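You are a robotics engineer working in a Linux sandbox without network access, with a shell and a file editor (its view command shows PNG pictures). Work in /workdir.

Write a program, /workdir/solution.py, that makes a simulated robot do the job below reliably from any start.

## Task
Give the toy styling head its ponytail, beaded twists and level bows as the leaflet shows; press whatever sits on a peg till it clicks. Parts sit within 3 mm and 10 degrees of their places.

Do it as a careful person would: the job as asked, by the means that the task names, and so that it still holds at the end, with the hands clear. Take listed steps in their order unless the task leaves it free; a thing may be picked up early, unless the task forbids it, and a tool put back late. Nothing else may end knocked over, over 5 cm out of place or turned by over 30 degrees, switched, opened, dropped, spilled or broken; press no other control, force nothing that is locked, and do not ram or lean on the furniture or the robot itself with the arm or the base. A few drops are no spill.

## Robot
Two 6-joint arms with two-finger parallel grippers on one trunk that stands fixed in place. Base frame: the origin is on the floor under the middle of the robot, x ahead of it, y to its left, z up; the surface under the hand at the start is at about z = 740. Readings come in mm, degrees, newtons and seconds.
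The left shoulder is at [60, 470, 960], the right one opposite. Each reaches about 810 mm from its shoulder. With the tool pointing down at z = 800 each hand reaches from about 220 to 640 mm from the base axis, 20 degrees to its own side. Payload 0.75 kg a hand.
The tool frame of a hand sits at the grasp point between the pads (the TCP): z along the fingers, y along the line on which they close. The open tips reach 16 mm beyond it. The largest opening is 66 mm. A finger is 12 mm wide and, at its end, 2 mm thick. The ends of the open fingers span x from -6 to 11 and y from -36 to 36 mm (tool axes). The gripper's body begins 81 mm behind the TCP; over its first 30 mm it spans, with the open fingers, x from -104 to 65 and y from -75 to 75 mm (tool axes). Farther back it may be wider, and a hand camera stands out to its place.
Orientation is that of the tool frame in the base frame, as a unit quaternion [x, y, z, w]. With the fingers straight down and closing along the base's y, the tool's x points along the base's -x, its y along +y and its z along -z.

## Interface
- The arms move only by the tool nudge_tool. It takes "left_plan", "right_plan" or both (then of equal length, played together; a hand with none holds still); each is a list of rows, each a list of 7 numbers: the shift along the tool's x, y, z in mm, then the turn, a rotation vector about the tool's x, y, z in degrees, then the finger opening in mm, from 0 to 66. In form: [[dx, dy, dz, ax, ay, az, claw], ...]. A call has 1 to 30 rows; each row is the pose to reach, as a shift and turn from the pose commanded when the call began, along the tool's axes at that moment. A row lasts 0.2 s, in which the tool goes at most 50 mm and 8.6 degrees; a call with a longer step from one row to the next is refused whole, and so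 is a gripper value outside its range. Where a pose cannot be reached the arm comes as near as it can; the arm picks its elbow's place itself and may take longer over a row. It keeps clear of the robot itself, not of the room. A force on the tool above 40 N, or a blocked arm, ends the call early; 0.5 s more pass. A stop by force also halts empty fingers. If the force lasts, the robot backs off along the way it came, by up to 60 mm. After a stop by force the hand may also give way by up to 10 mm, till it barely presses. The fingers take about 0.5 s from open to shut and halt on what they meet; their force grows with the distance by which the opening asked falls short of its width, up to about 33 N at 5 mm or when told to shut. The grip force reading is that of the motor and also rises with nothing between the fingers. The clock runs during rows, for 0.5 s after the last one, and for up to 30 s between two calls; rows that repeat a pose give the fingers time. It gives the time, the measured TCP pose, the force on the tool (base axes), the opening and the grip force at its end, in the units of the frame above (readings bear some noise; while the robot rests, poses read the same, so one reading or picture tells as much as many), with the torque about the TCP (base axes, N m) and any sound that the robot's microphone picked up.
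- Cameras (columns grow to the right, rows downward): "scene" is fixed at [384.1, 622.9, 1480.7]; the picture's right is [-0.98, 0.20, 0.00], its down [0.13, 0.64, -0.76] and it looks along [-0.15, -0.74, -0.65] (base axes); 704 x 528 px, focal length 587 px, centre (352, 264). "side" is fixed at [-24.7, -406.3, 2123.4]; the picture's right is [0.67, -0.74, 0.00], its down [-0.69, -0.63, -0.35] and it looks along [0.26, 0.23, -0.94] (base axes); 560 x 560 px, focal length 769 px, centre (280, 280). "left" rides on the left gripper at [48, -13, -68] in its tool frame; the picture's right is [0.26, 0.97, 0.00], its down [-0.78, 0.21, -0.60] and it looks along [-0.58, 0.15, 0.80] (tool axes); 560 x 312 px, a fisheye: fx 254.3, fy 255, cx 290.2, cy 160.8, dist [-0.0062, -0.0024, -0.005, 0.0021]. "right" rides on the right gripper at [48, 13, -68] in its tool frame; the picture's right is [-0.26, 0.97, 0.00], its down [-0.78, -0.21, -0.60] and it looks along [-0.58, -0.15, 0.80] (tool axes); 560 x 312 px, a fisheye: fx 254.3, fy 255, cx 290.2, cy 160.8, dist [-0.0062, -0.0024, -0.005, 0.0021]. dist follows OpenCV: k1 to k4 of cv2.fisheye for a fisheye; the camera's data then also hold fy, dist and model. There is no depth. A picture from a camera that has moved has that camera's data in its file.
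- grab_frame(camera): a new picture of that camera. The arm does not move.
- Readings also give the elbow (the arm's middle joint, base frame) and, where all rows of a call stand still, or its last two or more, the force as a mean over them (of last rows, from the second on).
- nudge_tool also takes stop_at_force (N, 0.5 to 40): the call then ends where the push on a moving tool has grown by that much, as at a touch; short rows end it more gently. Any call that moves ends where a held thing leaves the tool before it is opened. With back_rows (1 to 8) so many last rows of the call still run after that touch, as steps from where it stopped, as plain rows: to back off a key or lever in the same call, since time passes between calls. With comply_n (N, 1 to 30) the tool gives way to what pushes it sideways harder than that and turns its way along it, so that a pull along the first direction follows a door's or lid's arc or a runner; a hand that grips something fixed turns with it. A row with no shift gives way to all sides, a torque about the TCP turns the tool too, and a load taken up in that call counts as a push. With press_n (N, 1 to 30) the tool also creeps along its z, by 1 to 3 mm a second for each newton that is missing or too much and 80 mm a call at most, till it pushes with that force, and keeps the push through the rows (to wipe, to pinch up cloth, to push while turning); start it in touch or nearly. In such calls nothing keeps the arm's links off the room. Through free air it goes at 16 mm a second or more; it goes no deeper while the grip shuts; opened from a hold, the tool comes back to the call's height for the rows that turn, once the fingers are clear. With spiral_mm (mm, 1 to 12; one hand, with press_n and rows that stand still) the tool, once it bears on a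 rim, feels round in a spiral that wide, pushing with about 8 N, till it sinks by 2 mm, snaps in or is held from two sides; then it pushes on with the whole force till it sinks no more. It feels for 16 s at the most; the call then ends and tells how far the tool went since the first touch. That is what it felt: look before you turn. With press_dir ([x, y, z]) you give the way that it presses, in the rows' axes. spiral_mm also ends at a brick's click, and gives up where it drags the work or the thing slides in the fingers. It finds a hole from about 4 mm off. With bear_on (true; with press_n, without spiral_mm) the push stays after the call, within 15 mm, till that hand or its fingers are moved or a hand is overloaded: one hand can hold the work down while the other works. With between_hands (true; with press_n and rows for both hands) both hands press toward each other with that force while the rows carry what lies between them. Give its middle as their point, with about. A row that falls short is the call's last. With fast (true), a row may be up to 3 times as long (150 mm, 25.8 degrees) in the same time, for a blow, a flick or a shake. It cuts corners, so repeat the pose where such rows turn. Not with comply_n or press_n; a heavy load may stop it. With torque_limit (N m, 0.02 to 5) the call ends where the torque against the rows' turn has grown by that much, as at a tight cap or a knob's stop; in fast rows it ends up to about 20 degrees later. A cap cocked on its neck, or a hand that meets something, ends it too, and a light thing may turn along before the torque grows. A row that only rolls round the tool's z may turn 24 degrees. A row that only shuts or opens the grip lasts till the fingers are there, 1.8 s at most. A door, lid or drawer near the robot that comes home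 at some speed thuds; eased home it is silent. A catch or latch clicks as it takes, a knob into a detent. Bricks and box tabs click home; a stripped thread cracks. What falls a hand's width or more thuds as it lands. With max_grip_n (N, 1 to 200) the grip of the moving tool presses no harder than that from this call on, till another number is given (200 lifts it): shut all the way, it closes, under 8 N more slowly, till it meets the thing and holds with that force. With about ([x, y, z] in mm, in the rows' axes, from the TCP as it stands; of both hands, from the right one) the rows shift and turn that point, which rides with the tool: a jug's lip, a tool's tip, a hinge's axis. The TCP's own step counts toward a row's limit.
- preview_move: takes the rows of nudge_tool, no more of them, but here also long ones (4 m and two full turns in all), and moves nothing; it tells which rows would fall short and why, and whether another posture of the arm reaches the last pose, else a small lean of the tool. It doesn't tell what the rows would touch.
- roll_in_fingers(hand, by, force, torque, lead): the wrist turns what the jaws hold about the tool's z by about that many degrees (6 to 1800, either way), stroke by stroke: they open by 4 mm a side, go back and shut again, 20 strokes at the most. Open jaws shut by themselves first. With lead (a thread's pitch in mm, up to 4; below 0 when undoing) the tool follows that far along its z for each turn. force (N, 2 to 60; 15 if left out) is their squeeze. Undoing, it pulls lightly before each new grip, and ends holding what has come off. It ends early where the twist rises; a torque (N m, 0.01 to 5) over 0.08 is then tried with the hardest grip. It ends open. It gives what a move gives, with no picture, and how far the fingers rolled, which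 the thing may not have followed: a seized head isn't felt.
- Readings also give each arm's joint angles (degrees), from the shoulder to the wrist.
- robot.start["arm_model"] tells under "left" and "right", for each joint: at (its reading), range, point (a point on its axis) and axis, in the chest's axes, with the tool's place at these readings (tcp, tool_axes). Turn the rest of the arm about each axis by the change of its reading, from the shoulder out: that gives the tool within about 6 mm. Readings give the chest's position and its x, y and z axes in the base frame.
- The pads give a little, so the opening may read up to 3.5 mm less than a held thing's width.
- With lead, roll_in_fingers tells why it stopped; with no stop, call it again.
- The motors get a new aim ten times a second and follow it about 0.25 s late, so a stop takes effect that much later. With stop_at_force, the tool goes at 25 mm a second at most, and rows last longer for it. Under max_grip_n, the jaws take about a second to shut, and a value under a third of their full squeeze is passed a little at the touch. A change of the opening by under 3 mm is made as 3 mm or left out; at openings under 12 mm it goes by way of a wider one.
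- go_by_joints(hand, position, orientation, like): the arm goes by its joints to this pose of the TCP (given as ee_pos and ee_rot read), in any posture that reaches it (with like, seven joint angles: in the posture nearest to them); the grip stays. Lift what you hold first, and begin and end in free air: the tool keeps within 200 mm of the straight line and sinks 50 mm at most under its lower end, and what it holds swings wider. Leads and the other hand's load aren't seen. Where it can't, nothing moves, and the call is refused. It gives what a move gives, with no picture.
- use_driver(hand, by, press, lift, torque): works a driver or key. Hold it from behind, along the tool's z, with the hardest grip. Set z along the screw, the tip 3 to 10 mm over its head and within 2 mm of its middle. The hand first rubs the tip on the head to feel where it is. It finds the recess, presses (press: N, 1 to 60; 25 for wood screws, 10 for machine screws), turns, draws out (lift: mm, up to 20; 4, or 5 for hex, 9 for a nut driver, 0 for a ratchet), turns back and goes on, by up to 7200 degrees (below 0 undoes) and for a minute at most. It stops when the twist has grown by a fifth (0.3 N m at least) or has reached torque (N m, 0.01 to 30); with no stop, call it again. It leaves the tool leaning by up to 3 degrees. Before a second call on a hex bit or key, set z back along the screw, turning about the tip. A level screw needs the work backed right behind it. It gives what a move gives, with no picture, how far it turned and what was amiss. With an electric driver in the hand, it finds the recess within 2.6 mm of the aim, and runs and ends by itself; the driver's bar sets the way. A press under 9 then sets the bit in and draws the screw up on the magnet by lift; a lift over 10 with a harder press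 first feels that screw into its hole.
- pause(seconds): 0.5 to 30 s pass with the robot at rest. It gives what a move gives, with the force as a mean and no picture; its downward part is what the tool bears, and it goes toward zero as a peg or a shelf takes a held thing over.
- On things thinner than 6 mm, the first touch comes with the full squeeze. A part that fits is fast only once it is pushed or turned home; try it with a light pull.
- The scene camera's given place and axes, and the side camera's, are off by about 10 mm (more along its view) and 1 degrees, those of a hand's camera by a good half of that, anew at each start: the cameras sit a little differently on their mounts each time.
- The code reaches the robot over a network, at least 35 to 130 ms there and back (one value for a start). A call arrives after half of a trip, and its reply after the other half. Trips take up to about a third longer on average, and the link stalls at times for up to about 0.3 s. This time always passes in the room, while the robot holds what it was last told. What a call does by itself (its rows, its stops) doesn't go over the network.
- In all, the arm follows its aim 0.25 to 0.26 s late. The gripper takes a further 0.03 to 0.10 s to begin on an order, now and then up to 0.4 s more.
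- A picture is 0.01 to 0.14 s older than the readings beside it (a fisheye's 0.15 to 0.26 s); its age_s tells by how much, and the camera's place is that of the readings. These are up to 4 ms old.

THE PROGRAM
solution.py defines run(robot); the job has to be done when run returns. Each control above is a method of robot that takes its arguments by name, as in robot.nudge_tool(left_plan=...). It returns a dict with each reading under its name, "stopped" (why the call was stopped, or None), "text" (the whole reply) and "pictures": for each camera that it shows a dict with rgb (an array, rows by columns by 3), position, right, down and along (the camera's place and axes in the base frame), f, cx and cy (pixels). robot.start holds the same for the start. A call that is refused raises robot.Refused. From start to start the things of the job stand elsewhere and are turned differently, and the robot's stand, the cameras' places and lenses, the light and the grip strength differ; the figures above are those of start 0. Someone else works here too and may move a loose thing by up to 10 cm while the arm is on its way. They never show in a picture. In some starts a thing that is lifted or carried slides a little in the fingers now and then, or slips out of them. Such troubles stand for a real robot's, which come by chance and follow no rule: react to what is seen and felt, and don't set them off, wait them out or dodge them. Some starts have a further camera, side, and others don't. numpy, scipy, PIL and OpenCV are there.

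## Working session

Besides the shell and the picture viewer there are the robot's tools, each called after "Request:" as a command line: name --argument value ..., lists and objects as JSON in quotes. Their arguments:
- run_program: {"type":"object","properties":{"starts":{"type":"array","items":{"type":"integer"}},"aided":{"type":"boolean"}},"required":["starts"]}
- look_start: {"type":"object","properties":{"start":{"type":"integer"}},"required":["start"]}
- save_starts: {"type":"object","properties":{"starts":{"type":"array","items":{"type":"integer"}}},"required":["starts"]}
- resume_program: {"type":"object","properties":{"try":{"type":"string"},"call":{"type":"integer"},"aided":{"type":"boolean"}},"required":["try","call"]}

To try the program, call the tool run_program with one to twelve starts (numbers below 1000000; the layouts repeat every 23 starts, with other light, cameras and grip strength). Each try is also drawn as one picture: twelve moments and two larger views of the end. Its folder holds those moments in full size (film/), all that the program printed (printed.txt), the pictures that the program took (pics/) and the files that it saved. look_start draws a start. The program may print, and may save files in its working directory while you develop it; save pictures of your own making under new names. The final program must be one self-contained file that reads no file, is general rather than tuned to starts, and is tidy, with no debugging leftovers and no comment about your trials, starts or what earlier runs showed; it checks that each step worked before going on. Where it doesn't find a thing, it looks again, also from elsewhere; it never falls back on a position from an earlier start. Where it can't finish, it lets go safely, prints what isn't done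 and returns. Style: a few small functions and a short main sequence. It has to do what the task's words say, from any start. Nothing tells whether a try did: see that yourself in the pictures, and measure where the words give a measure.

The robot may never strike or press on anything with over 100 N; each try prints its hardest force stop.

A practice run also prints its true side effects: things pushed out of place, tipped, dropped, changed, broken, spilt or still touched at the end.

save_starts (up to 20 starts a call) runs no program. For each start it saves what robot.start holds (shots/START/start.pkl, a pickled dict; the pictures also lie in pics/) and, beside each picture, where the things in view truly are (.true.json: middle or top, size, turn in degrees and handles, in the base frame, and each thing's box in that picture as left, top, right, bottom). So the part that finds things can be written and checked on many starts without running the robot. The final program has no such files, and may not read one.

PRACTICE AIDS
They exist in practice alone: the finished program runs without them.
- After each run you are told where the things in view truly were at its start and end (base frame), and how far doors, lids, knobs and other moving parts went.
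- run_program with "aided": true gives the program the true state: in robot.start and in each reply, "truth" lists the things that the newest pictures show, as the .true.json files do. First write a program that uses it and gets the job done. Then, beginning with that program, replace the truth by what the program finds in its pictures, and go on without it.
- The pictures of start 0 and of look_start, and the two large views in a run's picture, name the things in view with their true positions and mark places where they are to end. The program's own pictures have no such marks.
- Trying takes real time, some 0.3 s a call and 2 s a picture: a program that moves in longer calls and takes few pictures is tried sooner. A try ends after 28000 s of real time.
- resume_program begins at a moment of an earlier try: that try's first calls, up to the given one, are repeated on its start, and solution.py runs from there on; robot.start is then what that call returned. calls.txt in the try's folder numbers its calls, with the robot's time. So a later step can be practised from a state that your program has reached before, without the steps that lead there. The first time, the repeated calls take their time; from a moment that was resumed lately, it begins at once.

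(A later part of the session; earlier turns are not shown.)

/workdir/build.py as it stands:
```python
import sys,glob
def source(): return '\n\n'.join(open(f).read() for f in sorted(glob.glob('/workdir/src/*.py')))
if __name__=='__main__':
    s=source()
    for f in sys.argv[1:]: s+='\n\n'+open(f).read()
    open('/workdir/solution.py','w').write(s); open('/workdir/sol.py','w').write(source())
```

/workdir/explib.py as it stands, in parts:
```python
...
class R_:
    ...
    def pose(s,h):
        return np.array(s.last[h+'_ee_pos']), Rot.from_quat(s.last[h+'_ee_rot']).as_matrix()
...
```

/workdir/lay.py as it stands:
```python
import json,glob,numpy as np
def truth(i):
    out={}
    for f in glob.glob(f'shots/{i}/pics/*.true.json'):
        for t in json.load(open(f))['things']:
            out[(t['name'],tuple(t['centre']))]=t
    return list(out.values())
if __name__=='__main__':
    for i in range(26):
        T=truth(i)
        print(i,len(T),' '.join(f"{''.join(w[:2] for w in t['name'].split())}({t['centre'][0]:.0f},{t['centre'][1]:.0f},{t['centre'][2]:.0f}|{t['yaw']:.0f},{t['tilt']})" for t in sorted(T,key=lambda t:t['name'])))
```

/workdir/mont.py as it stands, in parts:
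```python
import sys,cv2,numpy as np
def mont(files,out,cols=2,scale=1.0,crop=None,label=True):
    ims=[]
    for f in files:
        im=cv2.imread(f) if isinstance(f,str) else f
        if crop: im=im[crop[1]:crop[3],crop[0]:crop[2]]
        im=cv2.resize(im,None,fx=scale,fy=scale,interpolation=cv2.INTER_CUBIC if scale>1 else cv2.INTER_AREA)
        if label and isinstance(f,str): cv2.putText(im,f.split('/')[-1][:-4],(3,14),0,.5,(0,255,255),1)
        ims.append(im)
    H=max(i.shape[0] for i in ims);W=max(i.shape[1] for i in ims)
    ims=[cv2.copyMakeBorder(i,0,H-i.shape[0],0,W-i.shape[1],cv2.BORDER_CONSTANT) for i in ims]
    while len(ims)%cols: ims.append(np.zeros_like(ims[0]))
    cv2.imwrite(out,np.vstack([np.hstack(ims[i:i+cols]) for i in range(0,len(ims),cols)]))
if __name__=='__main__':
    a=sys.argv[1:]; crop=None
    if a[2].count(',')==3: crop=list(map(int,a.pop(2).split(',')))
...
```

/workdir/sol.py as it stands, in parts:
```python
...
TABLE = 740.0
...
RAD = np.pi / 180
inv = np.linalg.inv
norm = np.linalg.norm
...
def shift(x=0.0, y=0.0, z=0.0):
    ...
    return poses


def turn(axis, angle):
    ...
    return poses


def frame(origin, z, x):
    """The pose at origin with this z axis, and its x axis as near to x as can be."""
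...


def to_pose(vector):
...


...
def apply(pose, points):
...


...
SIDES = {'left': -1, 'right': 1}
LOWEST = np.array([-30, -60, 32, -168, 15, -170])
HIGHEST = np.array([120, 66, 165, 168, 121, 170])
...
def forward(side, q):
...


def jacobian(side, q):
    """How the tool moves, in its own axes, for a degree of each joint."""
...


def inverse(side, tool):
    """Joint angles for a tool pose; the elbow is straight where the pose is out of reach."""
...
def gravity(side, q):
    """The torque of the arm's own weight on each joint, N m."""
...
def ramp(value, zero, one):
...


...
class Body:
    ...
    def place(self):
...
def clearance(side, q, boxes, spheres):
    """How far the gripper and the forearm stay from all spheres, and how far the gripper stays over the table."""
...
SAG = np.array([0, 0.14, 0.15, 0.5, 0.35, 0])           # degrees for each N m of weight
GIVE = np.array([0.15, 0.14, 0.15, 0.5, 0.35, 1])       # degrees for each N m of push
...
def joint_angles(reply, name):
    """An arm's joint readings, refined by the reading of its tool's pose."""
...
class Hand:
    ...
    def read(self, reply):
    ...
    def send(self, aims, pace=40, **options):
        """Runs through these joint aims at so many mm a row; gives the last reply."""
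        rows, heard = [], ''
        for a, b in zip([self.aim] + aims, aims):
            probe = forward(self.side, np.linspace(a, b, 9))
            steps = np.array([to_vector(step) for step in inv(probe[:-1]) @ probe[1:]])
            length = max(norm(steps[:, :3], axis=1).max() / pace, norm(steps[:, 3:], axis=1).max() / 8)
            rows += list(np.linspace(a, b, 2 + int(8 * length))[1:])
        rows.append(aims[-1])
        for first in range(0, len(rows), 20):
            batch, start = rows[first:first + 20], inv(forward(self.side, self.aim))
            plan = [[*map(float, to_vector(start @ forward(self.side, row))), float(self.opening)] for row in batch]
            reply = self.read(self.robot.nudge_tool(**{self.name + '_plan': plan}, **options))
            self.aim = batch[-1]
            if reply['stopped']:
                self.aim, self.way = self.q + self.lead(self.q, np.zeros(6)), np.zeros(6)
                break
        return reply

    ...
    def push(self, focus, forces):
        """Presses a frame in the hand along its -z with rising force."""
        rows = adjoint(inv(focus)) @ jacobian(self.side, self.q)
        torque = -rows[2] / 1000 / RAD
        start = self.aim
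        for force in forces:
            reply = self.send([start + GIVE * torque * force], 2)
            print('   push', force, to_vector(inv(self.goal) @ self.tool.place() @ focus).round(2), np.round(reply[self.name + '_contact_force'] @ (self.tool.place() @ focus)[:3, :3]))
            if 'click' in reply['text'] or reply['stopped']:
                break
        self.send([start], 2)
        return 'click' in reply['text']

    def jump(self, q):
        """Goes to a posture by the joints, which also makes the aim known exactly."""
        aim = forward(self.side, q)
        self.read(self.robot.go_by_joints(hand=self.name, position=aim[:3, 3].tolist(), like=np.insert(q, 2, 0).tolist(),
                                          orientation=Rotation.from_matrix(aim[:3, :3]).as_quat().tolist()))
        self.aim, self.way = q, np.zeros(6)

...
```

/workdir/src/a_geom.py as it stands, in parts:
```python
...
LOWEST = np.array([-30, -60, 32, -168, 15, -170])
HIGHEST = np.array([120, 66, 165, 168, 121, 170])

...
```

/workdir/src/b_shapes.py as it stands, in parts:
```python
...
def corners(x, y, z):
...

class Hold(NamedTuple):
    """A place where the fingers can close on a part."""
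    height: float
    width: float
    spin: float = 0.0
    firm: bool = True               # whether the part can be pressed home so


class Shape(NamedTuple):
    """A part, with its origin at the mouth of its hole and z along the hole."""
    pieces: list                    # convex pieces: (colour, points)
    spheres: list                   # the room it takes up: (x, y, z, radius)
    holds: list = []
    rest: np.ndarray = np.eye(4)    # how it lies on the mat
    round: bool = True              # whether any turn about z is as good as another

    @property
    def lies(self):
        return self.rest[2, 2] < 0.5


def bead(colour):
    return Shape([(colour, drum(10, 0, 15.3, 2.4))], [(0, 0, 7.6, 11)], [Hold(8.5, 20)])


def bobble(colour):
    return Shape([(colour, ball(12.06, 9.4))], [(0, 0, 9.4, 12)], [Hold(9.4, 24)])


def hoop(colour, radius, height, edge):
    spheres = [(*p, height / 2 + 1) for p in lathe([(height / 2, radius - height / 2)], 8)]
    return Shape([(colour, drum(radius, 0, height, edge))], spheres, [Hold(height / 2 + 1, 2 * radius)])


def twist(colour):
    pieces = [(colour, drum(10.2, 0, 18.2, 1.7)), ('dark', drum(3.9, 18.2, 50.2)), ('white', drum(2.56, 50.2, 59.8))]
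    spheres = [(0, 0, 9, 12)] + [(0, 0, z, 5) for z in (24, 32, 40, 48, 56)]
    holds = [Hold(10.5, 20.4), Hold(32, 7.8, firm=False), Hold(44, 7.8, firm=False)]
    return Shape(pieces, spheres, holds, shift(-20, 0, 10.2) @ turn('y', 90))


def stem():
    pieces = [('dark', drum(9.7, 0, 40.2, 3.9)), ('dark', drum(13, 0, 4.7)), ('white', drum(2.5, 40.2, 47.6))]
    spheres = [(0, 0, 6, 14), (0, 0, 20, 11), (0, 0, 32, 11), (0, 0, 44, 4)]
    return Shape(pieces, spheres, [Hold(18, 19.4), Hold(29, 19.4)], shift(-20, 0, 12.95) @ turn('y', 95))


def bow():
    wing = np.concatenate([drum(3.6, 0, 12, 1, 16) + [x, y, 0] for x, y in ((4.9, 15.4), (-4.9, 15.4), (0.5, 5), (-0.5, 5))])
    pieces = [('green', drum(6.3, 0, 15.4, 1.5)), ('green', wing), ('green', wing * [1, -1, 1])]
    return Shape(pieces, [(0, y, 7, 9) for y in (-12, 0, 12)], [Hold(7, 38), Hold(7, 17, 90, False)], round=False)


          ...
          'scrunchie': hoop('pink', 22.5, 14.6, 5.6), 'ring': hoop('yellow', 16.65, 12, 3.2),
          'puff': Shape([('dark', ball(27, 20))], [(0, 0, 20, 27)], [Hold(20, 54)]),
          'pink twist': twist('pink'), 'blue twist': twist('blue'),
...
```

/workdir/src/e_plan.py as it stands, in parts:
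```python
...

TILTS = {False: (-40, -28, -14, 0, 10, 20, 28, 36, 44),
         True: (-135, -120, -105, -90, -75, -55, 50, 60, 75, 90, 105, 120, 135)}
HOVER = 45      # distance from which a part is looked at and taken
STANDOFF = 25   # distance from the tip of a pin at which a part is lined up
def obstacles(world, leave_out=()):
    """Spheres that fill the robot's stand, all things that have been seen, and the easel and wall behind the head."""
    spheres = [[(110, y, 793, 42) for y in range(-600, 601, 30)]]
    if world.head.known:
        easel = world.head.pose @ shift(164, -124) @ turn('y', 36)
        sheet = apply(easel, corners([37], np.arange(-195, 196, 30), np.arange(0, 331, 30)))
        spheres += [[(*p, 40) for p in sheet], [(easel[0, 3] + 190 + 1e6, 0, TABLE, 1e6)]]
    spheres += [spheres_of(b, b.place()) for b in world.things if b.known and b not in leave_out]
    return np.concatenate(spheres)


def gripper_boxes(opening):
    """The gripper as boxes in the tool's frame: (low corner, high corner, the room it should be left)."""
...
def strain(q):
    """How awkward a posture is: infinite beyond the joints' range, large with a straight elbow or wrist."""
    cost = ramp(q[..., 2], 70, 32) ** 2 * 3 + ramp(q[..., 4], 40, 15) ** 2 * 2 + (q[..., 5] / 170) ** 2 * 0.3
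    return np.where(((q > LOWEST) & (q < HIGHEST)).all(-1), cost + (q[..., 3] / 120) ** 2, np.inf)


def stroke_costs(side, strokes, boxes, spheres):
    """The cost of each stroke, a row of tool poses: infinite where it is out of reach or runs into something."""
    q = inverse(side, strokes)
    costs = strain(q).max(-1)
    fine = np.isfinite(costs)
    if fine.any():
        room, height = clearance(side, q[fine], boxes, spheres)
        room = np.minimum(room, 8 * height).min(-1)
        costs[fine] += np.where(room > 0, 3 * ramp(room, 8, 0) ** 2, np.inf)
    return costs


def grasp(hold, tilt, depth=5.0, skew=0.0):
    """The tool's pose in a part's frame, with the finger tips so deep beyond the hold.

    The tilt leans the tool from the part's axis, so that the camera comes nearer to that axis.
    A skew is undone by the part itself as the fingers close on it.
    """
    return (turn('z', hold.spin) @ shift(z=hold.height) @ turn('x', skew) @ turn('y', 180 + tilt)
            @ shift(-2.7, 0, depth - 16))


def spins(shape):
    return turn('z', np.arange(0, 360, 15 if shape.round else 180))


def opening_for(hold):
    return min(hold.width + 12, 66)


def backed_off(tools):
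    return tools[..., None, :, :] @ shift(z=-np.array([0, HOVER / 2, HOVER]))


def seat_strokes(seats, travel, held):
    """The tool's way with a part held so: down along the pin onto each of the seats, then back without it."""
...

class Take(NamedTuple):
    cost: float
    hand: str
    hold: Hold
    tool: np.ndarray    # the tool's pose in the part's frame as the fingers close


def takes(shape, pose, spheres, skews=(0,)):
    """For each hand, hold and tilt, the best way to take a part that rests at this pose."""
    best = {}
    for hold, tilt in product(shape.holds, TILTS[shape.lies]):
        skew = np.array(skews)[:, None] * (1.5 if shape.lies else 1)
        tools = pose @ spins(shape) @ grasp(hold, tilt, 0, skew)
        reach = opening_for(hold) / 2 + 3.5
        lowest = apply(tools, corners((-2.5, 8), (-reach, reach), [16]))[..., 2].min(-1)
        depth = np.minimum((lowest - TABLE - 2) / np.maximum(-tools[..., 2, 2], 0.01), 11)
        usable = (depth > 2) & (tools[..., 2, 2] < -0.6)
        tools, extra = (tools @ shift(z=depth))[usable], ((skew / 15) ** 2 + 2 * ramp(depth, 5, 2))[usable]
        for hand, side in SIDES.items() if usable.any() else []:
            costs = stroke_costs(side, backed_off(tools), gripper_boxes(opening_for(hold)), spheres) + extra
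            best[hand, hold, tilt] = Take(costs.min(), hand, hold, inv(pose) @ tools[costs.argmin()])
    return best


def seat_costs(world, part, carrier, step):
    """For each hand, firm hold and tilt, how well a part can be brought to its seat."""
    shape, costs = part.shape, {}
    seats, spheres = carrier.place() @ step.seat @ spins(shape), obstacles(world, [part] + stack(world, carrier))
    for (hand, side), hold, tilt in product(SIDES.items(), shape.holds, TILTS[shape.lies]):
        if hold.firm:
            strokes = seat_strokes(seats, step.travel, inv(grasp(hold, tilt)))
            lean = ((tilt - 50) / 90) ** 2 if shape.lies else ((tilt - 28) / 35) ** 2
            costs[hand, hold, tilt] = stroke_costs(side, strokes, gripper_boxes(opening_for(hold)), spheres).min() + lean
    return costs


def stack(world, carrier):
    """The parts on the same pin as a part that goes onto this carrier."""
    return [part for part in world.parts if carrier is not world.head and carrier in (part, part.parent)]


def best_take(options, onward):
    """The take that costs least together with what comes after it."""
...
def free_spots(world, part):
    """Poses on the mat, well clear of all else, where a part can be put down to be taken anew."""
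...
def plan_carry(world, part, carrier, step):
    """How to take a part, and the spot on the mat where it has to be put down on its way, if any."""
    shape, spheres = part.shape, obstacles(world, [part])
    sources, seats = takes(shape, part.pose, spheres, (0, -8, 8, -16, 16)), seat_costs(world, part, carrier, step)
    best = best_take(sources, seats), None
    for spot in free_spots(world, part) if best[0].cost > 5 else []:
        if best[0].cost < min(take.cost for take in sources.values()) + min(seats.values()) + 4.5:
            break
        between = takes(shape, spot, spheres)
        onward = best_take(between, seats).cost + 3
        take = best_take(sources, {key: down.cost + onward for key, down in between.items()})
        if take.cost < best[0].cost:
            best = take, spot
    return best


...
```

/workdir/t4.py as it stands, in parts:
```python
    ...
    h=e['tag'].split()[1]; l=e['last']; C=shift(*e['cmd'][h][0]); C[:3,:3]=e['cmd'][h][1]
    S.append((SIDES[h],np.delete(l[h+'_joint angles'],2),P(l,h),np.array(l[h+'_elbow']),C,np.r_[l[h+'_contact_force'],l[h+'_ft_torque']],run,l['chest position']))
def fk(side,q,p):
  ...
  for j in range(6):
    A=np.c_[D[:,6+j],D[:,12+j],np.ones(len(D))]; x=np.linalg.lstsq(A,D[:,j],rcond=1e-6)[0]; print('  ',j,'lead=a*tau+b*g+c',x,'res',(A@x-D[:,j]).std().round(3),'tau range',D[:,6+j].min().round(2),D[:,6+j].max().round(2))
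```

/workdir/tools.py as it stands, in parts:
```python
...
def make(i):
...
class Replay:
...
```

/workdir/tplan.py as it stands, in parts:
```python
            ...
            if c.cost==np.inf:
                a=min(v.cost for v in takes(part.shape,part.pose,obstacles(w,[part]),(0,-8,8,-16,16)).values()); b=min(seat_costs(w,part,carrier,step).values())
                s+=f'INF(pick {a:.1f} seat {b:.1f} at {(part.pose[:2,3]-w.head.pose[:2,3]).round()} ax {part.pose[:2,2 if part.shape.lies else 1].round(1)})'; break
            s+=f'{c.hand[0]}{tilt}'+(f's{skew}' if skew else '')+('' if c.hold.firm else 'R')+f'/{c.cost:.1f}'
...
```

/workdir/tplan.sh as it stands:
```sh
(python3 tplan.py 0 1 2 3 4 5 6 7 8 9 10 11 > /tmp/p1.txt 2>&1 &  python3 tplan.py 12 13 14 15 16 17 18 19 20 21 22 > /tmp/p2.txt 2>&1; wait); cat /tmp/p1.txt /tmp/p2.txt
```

```bash
cd /workdir
python3 - <<'E'
s=open('src/b_shapes.py').read()
old=s[s.index("class Hold("):s.index("class Shape(")]
s=s.replace(old,'''class Hold(NamedTuple):
    """A place where the fingers can close on a part, along the y axis of this frame."""
    place: np.ndarray
    width: float
    skew: float         # how far askew they may close
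    firm: bool = True   # whether the part can be pressed home so, or only be moved

    @property
    def opening(self):
        return min(self.width + (12 if self.firm else 10 + self.skew / 2), 66)


''')
s=s.replace("[Hold(8.5, 20)]","[Hold(shift(z=8.5), 20, 16)]").replace("[Hold(9.4, 24)]","[Hold(shift(z=9.4), 24, 16)]").replace("[Hold(20, 54)]","[Hold(shift(z=20), 54, 16)]")
s=s.replace("[Hold(height / 2 + 1, 2 * radius)]","[Hold(shift(z=height / 2 + 1), 2 * radius, 8)]")
s=s.replace("[Hold(10.5, 20.4), Hold(32, 7.8, firm=False), Hold(44, 7.8, firm=False)]","[Hold(shift(z=10.5), 20.4, 20), Hold(shift(z=9), 20.4, 45, False),\n             Hold(shift(z=34), 7.8, 60, False), Hold(shift(z=46), 7.8, 60, False)]")
s=s.replace("    return Shape(pieces, spheres, [Hold(18, 19.4), Hold(29, 19.4)], shift","    holds = [Hold(shift(z=18), 19.4, 20), Hold(shift(z=29), 19.4, 20), Hold(shift(z=27), 19.4, 45, False),\n             Hold(shift(z=23.8) @ turn('x', 90), 47.6, 0, False)]\n    return Shape(pieces, spheres, holds, shift")
s=s.replace("    return Shape(pieces, [(0, y, 7, 9) for y in (-12, 0, 12)], [Hold(7, 38), Hold(7, 17, 90, False)], round=False)","    holds = [Hold(shift(z=7), 38, 0)] + [Hold(shift(z=7) @ turn('z', spin), 17, 16, False) for spin in (55, 90, 125)]\n    return Shape(pieces, [(0, y, 7, 9) for y in (-12, 0, 12)], holds, round=False)")
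open('src/b_shapes.py','w').write(s)
s=open('src/e_plan.py').read()
s=s.replace('''        sheet = apply(easel, corners([37], np.arange(-195, 196, 30), np.arange(0, 331, 30)))
        spheres += [[(*p, 40) for p in sheet], [(easel[0, 3] + 190 + 1e6, 0, TABLE, 1e6)]]
''','''        sheet = apply(easel, corners([37], np.arange(-165, 166, 30), np.arange(0, 301, 30)))
        edges = apply(easel, corners([11], (-199, 199), np.arange(0, 331, 15)))
        spheres += [[(*p, 40) for p in sheet], [(*p, 14) for p in edges], [(easel[0, 3] + 190 + 1e6, 0, TABLE, 1e6)]]
''')
s=s.replace('''    return (turn('z', hold.spin) @ shift(z=hold.height) @ turn('x', skew) @ turn('y', 180 + tilt)
            @ shift(-2.7, 0, depth - 16))''','''    return hold.place @ turn('x', skew) @ turn('y', 180 + tilt) @ shift(-2.7, 0, depth - 16)''')
old=s[s.index("def opening_for"):s.index("def backed_off")]; s=s.replace(old,"")
old=s[s.index("class Take("):s.index("def stack(")]
s=s.replace(old,'''class Take(NamedTuple):
    cost: float
    hand: str
    hold: Hold
    tool: np.ndarray    # the tool's pose in the part's frame as the fingers close
    spin: np.ndarray    # the turn of the hold about the part's axis


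def takes(shape, pose, spheres, skews=(0, -0.33, 0.33, -0.67, 0.67, -1, 1)):
    """For each hand, hold and tilt, the best way to take a part that rests at this pose."""
    best = {}
    for (number, hold), tilt in product(enumerate(shape.holds), TILTS[shape.lies]):
        skew = np.unique(np.multiply(skews, hold.skew))[:, None]
        tools = pose @ spins(shape) @ grasp(hold, tilt, 0, skew)
        reach = hold.opening / 2 + 3.5
        lowest = apply(tools, corners((-2.5, 8), (-reach, reach), [16]))[..., 2].min(-1)
        depth = np.minimum((lowest - TABLE - 2) / np.maximum(-tools[..., 2, 2], 0.01), 11)
        usable = (depth > 2) & (tools[..., 2, 2] < -0.6)
        extra = (abs(skew) / 15 + 2 * ramp(depth, 5, 2) + (not hold.firm))[usable]
        tools, turned = (tools @ shift(z=depth))[usable], spins(shape)[np.nonzero(usable)[1]]
        for hand, side in SIDES.items() if usable.any() else []:
            costs = stroke_costs(side, backed_off(tools), gripper_boxes(hold.opening), spheres) + extra
            k = costs.argmin()
            best[hand, number, tilt] = Take(costs[k], hand, hold, inv(pose) @ tools[k], turned[k])
    return best


def seat_costs(world, part, carrier, step):
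    """For each hand, firm hold and tilt, how well a part can be brought to its seat."""
    shape, costs = part.shape, {}
    seats, spheres = carrier.place() @ step.seat @ spins(shape), obstacles(world, [part] + stack(world, carrier))
    for (hand, side), (number, hold), tilt in product(SIDES.items(), enumerate(shape.holds), TILTS[shape.lies]):
        if hold.firm:
            strokes = seat_strokes(seats, step.travel, inv(grasp(hold, tilt)))
            lean = ((tilt - 50) / 90) ** 2 if shape.lies else ((tilt - 28) / 35) ** 2
            costs[hand, number, tilt] = stroke_costs(side, strokes, gripper_boxes(hold.opening), spheres).min() + lean
    return costs


''')
s=s.replace("takes(shape, part.pose, spheres, (0, -8, 8, -16, 16))","takes(shape, part.pose, spheres)").replace("takes(shape, spot, spheres)","takes(shape, spot, spheres, [0])")
s=s.replace("    for spot in free_spots(world, part) if best[0].cost > 5 else []:\n        if best[0].cost < min(take.cost for take in sources.values()) + min(seats.values()) + 4.5:","    for spot in free_spots(world, part):\n        if best[0].cost <= min(take.cost for take in sources.values()) + min(seats.values()) + 4.5:")
open('src/e_plan.py','w').write(s)
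s=open('tplan.py').read()
s=s.replace(",(0,-8,8,-16,16))",")").replace("s+=f'INF(pick {a:.1f}","w0=make(i); a0=min(v.cost for v in takes(part.shape,part.pose,obstacles(w0,w0.parts)).values())\n                s+=f'INF(early {a0:.1f} pick {a:.1f}")
open('tplan.py','w').write(s)
E
time bash tplan.sh
```

```text
0 (378, -100) bobo:l0/6.0>>r10/2.4 5s
1 (428, -150) bobo:r-28R/11.3>>r36/2.0 8s
2 (428, -150) riri:r36/5.1 whbe:r10/3.7>>l20/0.7 bobo:l28/9.3>>r36/2.2 6s
3 (478, 100) stst:INF(early inf pick inf seat 0.3 at [ 59. -82.] ax [-1.   0.2]) pitw:INF(early inf pick inf seat 1.3 at [111. -60.] ax [-0.9  0.5]) bobo:l0/4.3 5s
4 (428, 0) bltw:l-90R/7.1>>r50/1.6 6s
5 (478, -100) stst:l90s90R/7.5>>r75/0.6 pitw:l-120s45R/11.5>>l50/1.7 8s
6 (378, -100) whbe:r20/3.5>>l20/0.5 bobo:r0R/8.2>>r0/2.5 9s
7 (428, -50) bltw:r90/6.4>>r50/1.2 3s
8 (428, -50) whbe:l28/5.0>>r20/0.3 6s
9 (428, -100) whbe:r20/3.6>>l20/0.4 3s
10 (478, 50) bobo:r0/4.9>>l28/1.8 11s
11 (428, -150) pitw:r62s-20R/7.8>>r60/1.0 bobo:r0/5.9 3s
12 (478, -50) stst:l-135/4.9>>l90/1.3 whbe:r0/3.5>>l20/0.5 blbo:INF(early inf pick inf seat 0.1 at [118.  -9.] ax [-0.7 -0.7]) bobo:r0/4.6>>l20/1.5 5s
13 (478, -100) riri:l0/4.6>>r20/1.6 2s
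14 (428, -150) bobo:r-28/11.3>>r36/2.0 5s
15 (378, -100) blbo:INF(early inf pick inf seat 0.1 at [75. 30.] ax [ 1.  -0.3]) bobo:r-28/7.8 bobo:l20R/9.9>>r0/2.5 12s
16 (428, 50) pube:INF(early inf pick inf seat 0.1 at [ 96. -32.] ax [0.9 0.4]) 4s
17 (428, -50) blbo:l28/3.5>>r20/0.3 bobo:r0/4.9>>l20/1.6 bobo:l-28R/11.7>>r10/2.5 12s
18 (478, -150) whbe:r-14/4.2>>l20/1.0 whbe:INF(early inf pick inf seat 0.1 at [ 79. -24.] ax [0.5 0.8]) 3s
19 (428, -150) whbe:r20/4.1>>l20/0.8 bobo:l-40/10.7>>r36/2.2 8s
20 (428, -50) pitw:r75/4.0 bltw:r51s-13/4.1 3s
21 (428, 50) bobo:l28/4.3 3s
22 (428, -150) pitw:INF(early inf pick inf seat 0.8 at [57. 59.] ax [ 1.  -0.3]) bobo:r10R/8.5>>r36/2.0 8s
real	1m11.809s
user	2m8.924s
sys	0m3.300s
```

```bash
cd /workdir && cat > t9.py <<'E'
from tools import *
cases=[(3,'stem',(59,-82),24),(3,'pink twist',(111,-60),9),(3,'pink twist',(111,-60),40),(12,'blue bobble',(118,-9),9),(15,'blue bobble',(75,30),9),(16,'purple bead',(96,-32),8),(18,'white bead',(79,-24),8),(22,'pink twist',(57,59),9),(22,'pink twist',(57,59),40)]
az,ln,rl=np.meshgrid(np.arange(0,360,10),np.arange(0,61,5),np.arange(0,360,10),indexing='ij'); az,ln,rl=az.ravel(),ln.ravel(),rl.ravel()
R=turn('z',az)@turn('y',ln)@turn('z',rl)@turn('y',180)
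for i,n,at,h in cases:
    w=make(i); p=min((p for p in w.parts if p.name==n),key=lambda p:norm(p.pose[:2,3]-w.head.pose[:2,3]-at)); S=obstacles(w,[p]); c=(p.pose@[0,0,h,1])[:3]
    print(i,n,c.round(),h)
    for op in (30,0):
      for hand,side in SIDES.items():
        T=shift(c[0],c[1],TABLE)@R@shift(-2.7,0,-16); low=apply(T,corners((-2.5,8),(-op/2-3,op/2+3),[16]))[...,2].min(-1); T=shift(z=TABLE+2-low)@T
        q=inverse(side,T); ok=((q>LOWEST-[0,0,6,0,5,0])&(q<HIGHEST)).all(-1)
        if not ok.any(): continue
        room,hh=clearance(side,q[ok],gripper_boxes(op),S); room=np.where(hh>0,room,-99); inc=abs(np.degrees(np.arcsin(T[ok][:,2,1])))
        o=''
        for lim in (3,16,30,90) if op else (90,):
            m=inc<=lim
            if m.any():
                k=np.flatnonzero(m)[room[m].argmax()]
                if room[k]>-25: o+=f' | inc<{lim}: room {room[k]:.0f} az {az[ok][k]} lean {ln[ok][k]} roll {rl[ok][k]} inc {inc[k]:.0f} ax {np.degrees(np.arcsin(T[ok][k,:3,1]@p.pose[:3,2])):.0f} q2 {q[ok][k,2]:.0f}'
        if o: print('   ',op,hand[0],o)
E
python3 t9.py
```

```text
3 stem [514.  24. 751.] 24
    30 l  | inc<16: room -15 az 190 lean 50 roll 200 inc 15 ax 37 q2 56 | inc<30: room -15 az 190 lean 50 roll 200 inc 15 ax 37 q2 56 | inc<90: room -15 az 190 lean 50 roll 200 inc 15 ax 37 q2 56
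    30 r  | inc<3: room 1 az 250 lean 30 roll 180 inc 0 ax 82 q2 48 | inc<16: room 7 az 260 lean 40 roll 200 inc 13 ax 69 q2 55 | inc<30: room 11 az 260 lean 35 roll 240 inc 30 ax 29 q2 50 | inc<90: room 12 az 260 lean 40 roll 240 inc 34 ax 30 q2 56
    0 l  | inc<90: room -18 az 190 lean 50 roll 200 inc 15 ax 37 q2 55
    0 r  | inc<90: room 13 az 260 lean 45 roll 40 inc 27 ax -50 q2 60
3 pink twist [582.  44. 750.] 9
    30 l  | inc<30: room -23 az 100 lean 55 roll 150 inc 24 ax -59 q2 57 | inc<90: room -23 az 100 lean 55 roll 150 inc 24 ax -59 q2 57
    30 r  | inc<90: room -15 az 220 lean 50 roll 70 inc 46 ax -33 q2 50
    0 l  | inc<90: room -23 az 100 lean 45 roll 230 inc 33 ax -10 q2 50
3 pink twist [554.  59. 750.] 40
    30 r  | inc<16: room -10 az 240 lean 50 roll 200 inc 15 ax 71 q2 51 | inc<30: room -10 az 240 lean 50 roll 200 inc 15 ax 71 q2 51 | inc<90: room -10 az 240 lean 50 roll 200 inc 15 ax 71 q2 51
    0 r  | inc<90: room -14 az 230 lean 50 roll 200 inc 15 ax 75 q2 54
12 blue bobble [596. -59. 749.] 9
    30 r  | inc<3: room -20 az 250 lean 50 roll 180 inc 0 ax 0 q2 61 | inc<16: room -5 az 260 lean 50 roll 200 inc 15 ax -15 q2 51 | inc<30: room 3 az 260 lean 55 roll 210 inc 24 ax -24 q2 54 | inc<90: room 3 az 260 lean 55 roll 210 inc 24 ax -24 q2 54
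    0 r  | inc<90: room -3 az 250 lean 40 roll 120 inc 34 ax 34 q2 52
15 blue bobble [453. -70. 749.] 9
    30 l  | inc<3: room -3 az 90 lean 50 roll 180 inc 0 ax 0 q2 61 | inc<16: room -2 az 90 lean 50 roll 160 inc 15 ax 15 q2 62 | inc<30: room 1 az 90 lean 55 roll 210 inc 24 ax -24 q2 64 | inc<90: room 6 az 80 lean 50 roll 50 inc 36 ax 36 q2 52
    30 r  | inc<3: room -4 az 310 lean 45 roll 180 inc 0 ax 0 q2 51 | inc<16: room -3 az 310 lean 45 roll 200 inc 14 ax -14 q2 52 | inc<30: room -0 az 310 lean 45 roll 220 inc 27 ax -27 q2 52 | inc<90: room 4 az 310 lean 50 roll 260 inc 49 ax -49 q2 51
    0 l  | inc<90: room 9 az 90 lean 45 roll 170 inc 7 ax 7 q2 58
    0 r  | inc<90: room 6 az 310 lean 45 roll 260 inc 44 ax -44 q2 52
16 purple bead [524.  18. 748.] 8
    30 l  | inc<16: room -14 az 90 lean 50 roll 160 inc 15 ax 15 q2 61 | inc<30: room -14 az 90 lean 50 roll 160 inc 15 ax 15 q2 61 | inc<90: room -12 az 90 lean 50 roll 70 inc 46 ax 46 q2 62
    30 r  | inc<3: room -2 az 260 lean 45 roll 180 inc 0 ax 0 q2 57 | inc<16: room 8 az 260 lean 45 roll 200 inc 14 ax -14 q2 58 | inc<30: room 8 az 260 lean 45 roll 200 inc 14 ax -14 q2 58 | inc<90: room 9 az 270 lean 50 roll 240 inc 42 ax -42 q2 52
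    0 l  | inc<90: room -11 az 90 lean 50 roll 160 inc 15 ax 15 q2 61
    0 r  | inc<90: room 5 az 260 lean 45 roll 200 inc 14 ax -14 q2 58
18 white bead [ 557. -174.  748.] 8
    30 r  | inc<3: room 1 az 290 lean 40 roll 180 inc 0 ax 0 q2 50 | inc<16: room 3 az 290 lean 45 roll 160 inc 14 ax 14 q2 49 | inc<30: room 5 az 290 lean 45 roll 220 inc 27 ax -27 q2 50 | inc<90: room 9 az 290 lean 40 roll 240 inc 34 ax -34 q2 52
    0 r  | inc<90: room 11 az 290 lean 40 roll 350 inc 6 ax -6 q2 50
22 pink twist [494. -94. 750.] 9
    30 l  | inc<3: room 2 az 110 lean 50 roll 180 inc 0 ax 55 q2 55 | inc<16: room 2 az 110 lean 50 roll 190 inc 8 ax 48 q2 55 | inc<30: room 6 az 110 lean 55 roll 210 inc 24 ax 33 q2 59 | inc<90: room 6 az 110 lean 55 roll 210 inc 24 ax 33 q2 59
    30 r  | inc<3: room -24 az 350 lean 5 roll 0 inc 0 ax -5 q2 39 | inc<16: room -12 az 140 lean 45 roll 160 inc 14 ax 38 q2 50 | inc<30: room -12 az 140 lean 45 roll 160 inc 14 ax 38 q2 50 | inc<90: room -11 az 140 lean 45 roll 80 inc 44 ax 34 q2 51
    0 l  | inc<90: room 10 az 110 lean 45 roll 100 inc 44 ax 33 q2 51
    0 r  | inc<90: room -14 az 140 lean 45 roll 80 inc 44 ax 34 q2 50
22 pink twist [ 524. -102.  750.] 40
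    30 r  | inc<3: room -14 az 0 lean 0 roll 250 inc 0 ax 85 q2 38 | inc<16: room 3 az 290 lean 50 roll 200 inc 15 ax -40 q2 53 | inc<30: room 3 az 290 lean 50 roll 200 inc 15 ax -40 q2 53 | inc<90: room 3 az 290 lean 50 roll 200 inc 15 ax -40 q2 53
    0 r  | inc<90: room 1 az 290 lean 50 roll 200 inc 15 ax -40 q2 53
```

```bash
cd /workdir && python3 - <<'E'
import pickle
s=pickle.load(open('shots/0/start.pkl','rb'))
for j in s['arm_model']['left']['joints'] if 'joints' in s['arm_model']['left'] else s['arm_model']['left']: print(j)
E
python3 - <<'E'
s=open('/workdir/t9.py').read()
s=s.replace("S=obstacles(w,[p]);","S=obstacles(w,[p]+[x for x in w.parts[:4] if n!='stem']);").replace("(3,'stem',(59,-82),24),","(3,'pink twist',(111,-60),55),").replace(",(15,'blue bobble',(75,30),9),(16,'purple bead',(96,-32),8),(18,'white bead',(79,-24),8),(22,'pink twist',(57,59),9),(22,'pink twist',(57,59),40)","").replace("HIGHEST))","HIGHEST+[0,float(sys.argv[1]),0,0,0,0]))")
open('/workdir/t9b.py','w').write(s)
E
python3 t9b.py 0;  python3 t9b.py 3
```

```text
at
range
point
axis
slides
tcp
tool_axes
3 pink twist [541.  66. 750.] 55
    30 l  | inc<16: room -23 az 80 lean 50 roll 160 inc 15 ax -74 q2 52 | inc<30: room -23 az 80 lean 50 roll 160 inc 15 ax -74 q2 52 | inc<90: room -20 az 80 lean 50 roll 90 inc 50 ax -11 q2 53
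    30 r  | inc<3: room -16 az 240 lean 50 roll 180 inc 0 ax 88 q2 53 | inc<16: room -10 az 240 lean 50 roll 200 inc 15 ax 71 q2 54 | inc<30: room -8 az 240 lean 55 roll 210 inc 24 ax 61 q2 58 | inc<90: room -7 az 240 lean 50 roll 260 inc 49 ax 11 q2 55
    0 r  | inc<90: room -7 az 240 lean 50 roll 190 inc 8 ax 81 q2 53
3 pink twist [582.  44. 750.] 9
    30 l  | inc<30: room -23 az 100 lean 55 roll 150 inc 24 ax -59 q2 57 | inc<90: room -23 az 100 lean 55 roll 150 inc 24 ax -59 q2 57
    30 r  | inc<90: room -15 az 220 lean 50 roll 70 inc 46 ax -33 q2 50
    0 l  | inc<90: room -23 az 100 lean 45 roll 230 inc 33 ax -10 q2 50
3 pink twist [554.  59. 750.] 40
    30 r  | inc<16: room -8 az 240 lean 50 roll 200 inc 15 ax 71 q2 51 | inc<30: room -7 az 240 lean 55 roll 210 inc 24 ax 61 q2 56 | inc<90: room -1 az 240 lean 50 roll 270 inc 50 ax 1 q2 52
    0 r  | inc<90: room -14 az 230 lean 50 roll 200 inc 15 ax 75 q2 54
12 blue bobble [596. -59. 749.] 9
    30 r  | inc<3: room -20 az 250 lean 50 roll 180 inc 0 ax 0 q2 61 | inc<16: room -5 az 260 lean 50 roll 200 inc 15 ax -15 q2 51 | inc<30: room 3 az 260 lean 55 roll 210 inc 24 ax -24 q2 54 | inc<90: room 3 az 260 lean 55 roll 210 inc 24 ax -24 q2 54
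    0 r  | inc<90: room -3 az 250 lean 40 roll 120 inc 34 ax 34 q2 52
3 pink twist [541.  66. 750.] 55
    30 l  | inc<16: room -23 az 80 lean 50 roll 160 inc 15 ax -74 q2 52 | inc<30: room -23 az 80 lean 55 roll 150 inc 24 ax -66 q2 53 | inc<90: room -20 az 80 lean 50 roll 90 inc 50 ax -11 q2 53
    30 r  | inc<3: room -9 az 250 lean 50 roll 180 inc 0 ax 82 q2 47 | inc<16: room -7 az 250 lean 50 roll 190 inc 8 ax 74 q2 48 | inc<30: room -7 az 250 lean 55 roll 210 inc 24 ax 55 q2 53 | inc<90: room -5 az 250 lean 50 roll 230 inc 36 ax 35 q2 49
    0 l  | inc<90: room -24 az 80 lean 50 roll 170 inc 8 ax -76 q2 52
    0 r  | inc<90: room -3 az 250 lean 50 roll 190 inc 8 ax 74 q2 47
3 pink twist [582.  44. 750.] 9
    30 l  | inc<30: room -23 az 100 lean 35 roll 310 inc 26 ax 63 q2 40 | inc<90: room -23 az 100 lean 35 roll 310 inc 26 ax 63 q2 40
    30 r  | inc<3: room -15 az 230 lean 50 roll 180 inc 0 ax 78 q2 48 | inc<16: room 15 az 240 lean 50 roll 200 inc 15 ax 71 q2 45 | inc<30: room 15 az 240 lean 50 roll 200 inc 15 ax 71 q2 45 | inc<90: room 15 az 240 lean 50 roll 200 inc 15 ax 71 q2 45
    0 l  | inc<90: room -23 az 100 lean 45 roll 230 inc 33 ax -10 q2 50
    0 r  | inc<90: room 2 az 230 lean 50 roll 200 inc 15 ax 75 q2 48
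3 pink twist [554.  59. 750.] 40
    30 l  | inc<90: room -17 az 80 lean 50 roll 80 inc 49 ax -2 q2 45
    30 r  | inc<3: room -15 az 240 lean 50 roll 180 inc 0 ax 88 q2 51 | inc<16: room -5 az 240 lean 50 roll 190 inc 8 ax 81 q2 51 | inc<30: room 1 az 250 lean 55 roll 210 inc 24 ax 55 q2 50 | inc<90: room 7 az 250 lean 50 roll 260 inc 49 ax 5 q2 46
    0 r  | inc<90: room -4 az 240 lean 50 roll 190 inc 8 ax 81 q2 51
12 blue bobble [596. -59. 749.] 9
    30 r  | inc<3: room -9 az 260 lean 50 roll 180 inc 0 ax 0 q2 51 | inc<16: room 2 az 260 lean 40 roll 20 inc 13 ax 13 q2 43 | inc<30: room 3 az 260 lean 55 roll 210 inc 24 ax -24 q2 54 | inc<90: room 5 az 260 lean 45 roll 110 inc 42 ax 42 q2 47
    0 r  | inc<90: room 3 az 260 lean 40 roll 20 inc 13 ax 13 q2 43
```

```bash
cd /workdir && python3 - <<'E'
import pickle
for i in (0,3):
  s=pickle.load(open(f'shots/{i}/start.pkl','rb'))
  print(s['arm_model']['left']['range'],s['arm_model']['right']['range'], s['chest position'])
E
grep -h "preview" -A3 runs/00[3-8]*/printed.txt | head -20
```

```text
[[-175.0, 175.0], [-104.0, 70.0], [0.0, 0.0], [2.0, 178.0], [-175.0, 175.0], [-105.0, 126.0], [-175.0, 175.0]] [[-175.0, 175.0], [-104.0, 70.0], [0.0, 0.0], [2.0, 178.0], [-175.0, 175.0], [-105.0, 126.0], [-175.0, 175.0]] [-0.0, -0.1, 960.1]
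[[-175.0, 175.0], [-104.0, 70.0], [0.0, 0.0], [2.0, 178.0], [-175.0, 175.0], [-105.0, 126.0], [-175.0, 175.0]] [[-175.0, 175.0], [-104.0, 70.0], [0.0, 0.0], [2.0, 178.0], [-175.0, 175.0], [-105.0, 126.0], [-175.0, 175.0]] [0.2, -0.1, 960.1]
```

```bash
cd /workdir && python3 - <<'E'
s=open('src/b_shapes.py').read()
old=s[s.index("class Hold("):s.index("class Shape(")]
s=s.replace(old,'''class Hold(NamedTuple):
    """A place where the fingers can close on a part, along the y axis of this frame."""
    place: np.ndarray
    width: float
    opening: float      # of the fingers before they close
    skew: float         # how far askew they may close
    firm: bool = True   # whether the part can be pressed home so, or only be moved


''')
s=s.replace("def bead(colour):",'''def upright_holds(height, width):
    return [Hold(shift(z=height), width, width + 12, 8), Hold(shift(z=height), width, width + 6, 21, False)]


def bead(colour):''')
s=s.replace("[Hold(shift(z=8.5), 20, 16)]","upright_holds(8.5, 20)").replace("[Hold(shift(z=9.4), 24, 16)]","upright_holds(9.4, 24)").replace("[Hold(shift(z=20), 54, 16)]","upright_holds(20, 54)")
s=s.replace("[Hold(shift(z=height / 2 + 1), 2 * radius, 8)]","upright_holds(height / 2 + 1, 2 * radius)")
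a=s.index("    holds = [Hold(shift(z=10.5)"); b=s.index("    return Shape(pieces, spheres, holds, shift(-20, 0, 10.2)")
s=s[:a]+'''    holds = [Hold(shift(z=10.5), 20.4, 32, 15), Hold(shift(z=9), 20.4, 34, 57, False)]
    holds += [Hold(shift(z=z), 7.8, 30, 51, False) for z in (34, 46)]
'''+s[b:]
a=s.index("    holds = [Hold(shift(z=18)"); b=s.index("    return Shape(pieces, spheres, holds, shift(-20, 0, 12.95)")
s=s[:a]+'''    holds = [Hold(shift(z=18), 19.4, 32, 15), Hold(shift(z=29), 19.4, 32, 15), Hold(shift(z=27), 19.4, 42, 45, False),
             Hold(shift(z=23.8) @ turn('x', 90), 47.6, 58, 15, False)]
'''+s[b:]
s=s.replace("[Hold(shift(z=7), 38, 0)] + [Hold(shift(z=7) @ turn('z', spin), 17, 16, False) for spin in (55, 90, 125)]","[Hold(shift(z=7), 38, 50, 0)] + [Hold(shift(z=7) @ turn('z', spin), 17, 36, 12, False) for spin in (60, 90, 120)]")
open('src/b_shapes.py','w').write(s)
s=open('src/a_geom.py').read()
s=s.replace("[120, 66,","[120, 69,"); open('src/a_geom.py','w').write(s)
s=open('src/e_plan.py').read()
s=s.replace('''TILTS = {False: (-40, -28, -14, 0, 10, 20, 28, 36, 44),
         True: (-135, -120, -105, -90, -75, -55, 50, 60, 75, 90, 105, 120, 135)}
''','''TILTS = {False: (-50, -44, -38, -28, -14, 0, 10, 20, 28, 36, 44),
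         True: (-140, -130, -120, -105, -90, -75, -60, -50, -40, 50, 60, 75, 90, 105, 120, 135)}
# Points of the finger pads, best first: off their middle line, and back from their tips.
PAD = np.array([(0, 11), (0, 9), (0, 7), (0, 5.5), (1.5, 5), (-1.5, 5), (0, 4), (2.2, 4), (-2.2, 4),
                (0, 3), (3, 3), (-3, 3), (3.5, 2), (-3.5, 2)])
''')
s=s.replace('''    cost = ramp(q[..., 2], 70, 32) ** 2 * 3 + ramp(q[..., 4], 40, 15) ** 2 * 2 + (q[..., 5] / 170) ** 2 * 0.3
    return np.where(((q > LOWEST) & (q < HIGHEST)).all(-1), cost + (q[..., 3] / 120) ** 2, np.inf)''','''    _, lean, elbow, twist, wrist, roll = np.moveaxis(q, -1, 0)
    cost = (3 * ramp(lean, 62, 69) ** 2 + 3 * ramp(elbow, 70, 32) ** 2 + (twist / 120) ** 2
            + 2 * ramp(wrist, 40, 15) ** 2 + (roll / 300) ** 2)
    return np.where(((q > LOWEST) & (q < HIGHEST)).all(-1), cost, np.inf)''')
s=s.replace('''        room = np.minimum(room, 8 * height).min(-1)
        costs[fine] += np.where(room > 0, 3 * ramp(room, 8, 0) ** 2, np.inf)''','''        room, height = room.min(-1), height.min(-1)
        costs[fine] += np.where((room > -3) & (height > -1), 9 * ramp(room, 8, -3) ** 2 + 2 * ramp(height, 0.5, -1), np.inf)''')
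s=s.replace('''def grasp(hold, tilt, depth=5.0, skew=0.0):
    """The tool's pose in a part's frame, with the finger tips so deep beyond the hold.''','''def grasp(hold, tilt, skew=0.0, pad=PAD[3]):
    """The tool's pose in a part's frame, with the hold at this point of the pads.''')
s=s.replace("@ shift(-2.7, 0, depth - 16)","@ shift(pad[..., 0] - 2.7, 0, pad[..., 1] - 16)")
s=s.replace('''def spins(shape):
    return turn('z', np.arange(0, 360, 15 if shape.round else 180))''','''def spins(shape, step=15):
    return turn('z', np.arange(0, 360, step if shape.round else 180))''')
old=s[s.index("def takes("):s.index("def seat_costs(")]
s=s.replace(old,'''def takes(shape, pose, spheres, thorough=False):
    """For each hand, hold and tilt, the best way to take a part that rests at this pose."""
    best, turns = {}, spins(shape, 6 if thorough else 15)
    for (number, hold), tilt in product(enumerate(shape.holds), TILTS[shape.lies]):
        skews = np.unique(np.linspace(-hold.skew, hold.skew, 7) * thorough)
        tools = pose @ turns[:, None, None] @ grasp(hold, tilt, skews[:, None], PAD)
        reach = hold.opening / 2 + 2
        clear = apply(tools, corners((-2.5, 8), (-reach, reach), [16]))[..., 2].min(-1) > TABLE + 1.5
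        spin, skew = np.nonzero(clear.any(-1) & (tools[..., 0, 2, 2] < -0.55))
        pad = clear[spin, skew].argmax(-1)
        tools, extra = tools[spin, skew, pad], abs(skews[skew]) / 12 + 4 * ramp(pad, 2, 13) ** 2 + (not hold.firm)
        for hand, side in SIDES.items() if len(tools) else []:
            costs = stroke_costs(side, backed_off(tools), gripper_boxes(hold.opening), spheres) + extra
            k = costs.argmin()
            best[hand, number, tilt] = Take(costs[k], hand, hold, inv(pose) @ tools[k], turns[spin[k]])
    return best


''')
s=s.replace("takes(shape, spot, spheres, [0])","takes(shape, spot, spheres)")
s=s.replace('''    sources, seats = takes(shape, part.pose, spheres), seat_costs(world, part, carrier, step)
''','''    sources, seats = takes(shape, part.pose, spheres), seat_costs(world, part, carrier, step)
    if best_take(sources, seats).cost > 3:
        sources = takes(shape, part.pose, spheres, thorough=True)
''')
open('src/e_plan.py','w').write(s)
s=open('tplan.py').read()
s=s.replace("w0.parts))","w0.parts),True)").replace("obstacles(w,[part]))","obstacles(w,[part]),True)")
open('tplan.py','w').write(s)
E
time bash tplan.sh
```

```text
0 (378, -100) bobo:l0/5.9>>r36/2.1 9s
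1 (428, -150) bobo:r-38R/10.5>>r36/1.3 13s
2 (428, -150) riri:r-28/5.3 whbe:r10/3.8>>l28/0.7 bobo:l36/7.1>>r36/1.6 11s
3 (478, 100) stst:r90s75R/15.3>>l75/0.7 pitw:INF(early inf pick inf seat 1.5 at [111. -60.] ax [-0.9  0.5]) bobo:l0/4.5 10s
4 (428, 0) bltw:r61s15/5.7 6s
5 (478, -100) stst:l90s90R/6.9>>r75/0.6 pitw:l-120s38R/13.2>>l50/1.8 14s
6 (378, -100) whbe:r20/3.7>>l20/0.6 bobo:r0R/8.6>>r0/2.6 16s
7 (428, -50) pitw:r75/5.3 bltw:r90/5.7>>r50/1.5 6s
8 (428, -50) whbe:l28/4.5>>r20/0.3 5s
9 (428, -100) whbe:r20/3.7>>l20/0.5 7s
10 (478, 50) bobo:r0/4.7>>l28/1.4 6s
11 (428, -150) pitw:r52s-15/6.7 bobo:r28R/8.4>>r36/1.5 9s
12 (478, -50) stst:l-120/4.8>>l90/1.3 whbe:r0/3.6>>l28/0.5 blbo:r-51s-14R/12.3>>r28/0.3 bobo:r0/4.8>>l28/1.5 9s
13 (478, -100) riri:l0/4.5>>r28/1.2 bobo:r36/4.6 6s
14 (428, -150) bobo:r-28/10.8>>r36/1.3 7s
15 (378, -100) blbo:l-51s-14R/17.5>>r28/0.4 bobo:l-50/7.5>>l20/1.2 bobo:r36R/10.1>>r0/2.7 25s
16 (428, 50) pube:r36s5/7.6 7s
17 (428, -50) bobo:r0/5.1>>l20/1.6 bobo:l-38R/11.6>>r10/2.6 17s
18 (478, -150) whbe:r-14/4.3>>l20/1.1 whbe:r36s-3/9.0 8s
19 (428, -150) whbe:r20/4.0>>l28/0.9 bobo:l-50/8.6>>r36/1.5 15s
20 (428, -50) pitw:r75/5.6 bltw:r52s-15/5.4 6s
21 (428, 50)  5s
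22 (428, -150) pitw:r66s-34R/16.2>>r60/1.3 bobo:r10R/8.0>>r36/1.5 22s
real	2m5.752s
user	3m49.886s
sys	0m4.644s
```

```bash
cd /workdir && cat > t10.py <<'E'
from tools import *
# regress reported wrench against joint lag, aims rebuilt from the logged rows
D=[]
for run in sys.argv[1:]:
    r=Replay(run); aim={}
    for name,kw,rep in r.log[1:]:
        if name=='go_by_joints':
            T=shift(*kw['position']); T[:3,:3]=Rotation.from_quat(kw['orientation']).as_matrix(); aim[kw['hand']]=T
        if name=='nudge_tool':
            h=[k for k in kw if k.endswith('_plan')][0][:-5]
            if rep['stopped'] or 'press_n' in kw: aim.pop(h,None)
            if h not in aim: continue
            aim[h]=aim[h]@to_pose(kw[h+'_plan'][-1][:6]); s=SIDES[h]; q=joint_angles(rep,h); T=forward(s,q); J=jacobian(s,q)
            tau=J[:3].T@(T[:3,:3].T@rep[h+'_contact_force'])/1000/RAD+J[3:].T@(T[:3,:3].T@rep[h+'_ft_torque'])
            D.append((inverse(s,aim[h])-q,tau,gravity(s,q)))
lag,tau,g=np.moveaxis(np.array(D),1,0)
im=np.full((600,1500,3),255,np.uint8)
for j in range(6):
    A=np.c_[-tau[:,j],g[:,j],np.ones(len(g))]; c=np.linalg.lstsq(A,lag[:,j],rcond=None)[0]; print(j,c.round(3),'res',(lag[:,j]-A@c).std().round(3),'tau range',tau[:,j].min().round(2),tau[:,j].max().round(2))
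    x=-tau[:,j]; y=lag[:,j]+SAG[j]*g[:,j]; sx,sy=abs(x).max(),abs(y).max()
    for a,b in zip(x,y): cv2.circle(im,(int(j%3*500+250+a/sx*230),int(j//3*300+150-b/sy*140)),2,(0,0,0),-1)
    cv2.putText(im,f'q{j} x {sx:.1f}Nm y {sy:.1f}deg',(j%3*500+5,j//3*300+15),0,.5,(0,0,255)); cv2.drawMarker(im,(j%3*500+250,j//3*300+150),(0,0,255),0,280)
cv2.imwrite('v/a.png',im)
E
python3 t10.py 10 11
```

```text
0 [ 0.01  0.   -0.01] res 0.142 tau range -3.12 3.77
1 [ 0.24 -0.08 -0.17] res 0.411 tau range -17.04 6.5
2 [ 0.14 -0.22  0.45] res 0.283 tau range -9.67 3.78
3 [ 0.6  -0.39  0.03] res 0.29 tau range -3.75 1.51
4 [ 0.04 -0.11 -0.05] res 0.28 tau range -4.23 4.01
5 [0.92 1.9  0.02] res 0.233 tau range -0.13 0.18
```

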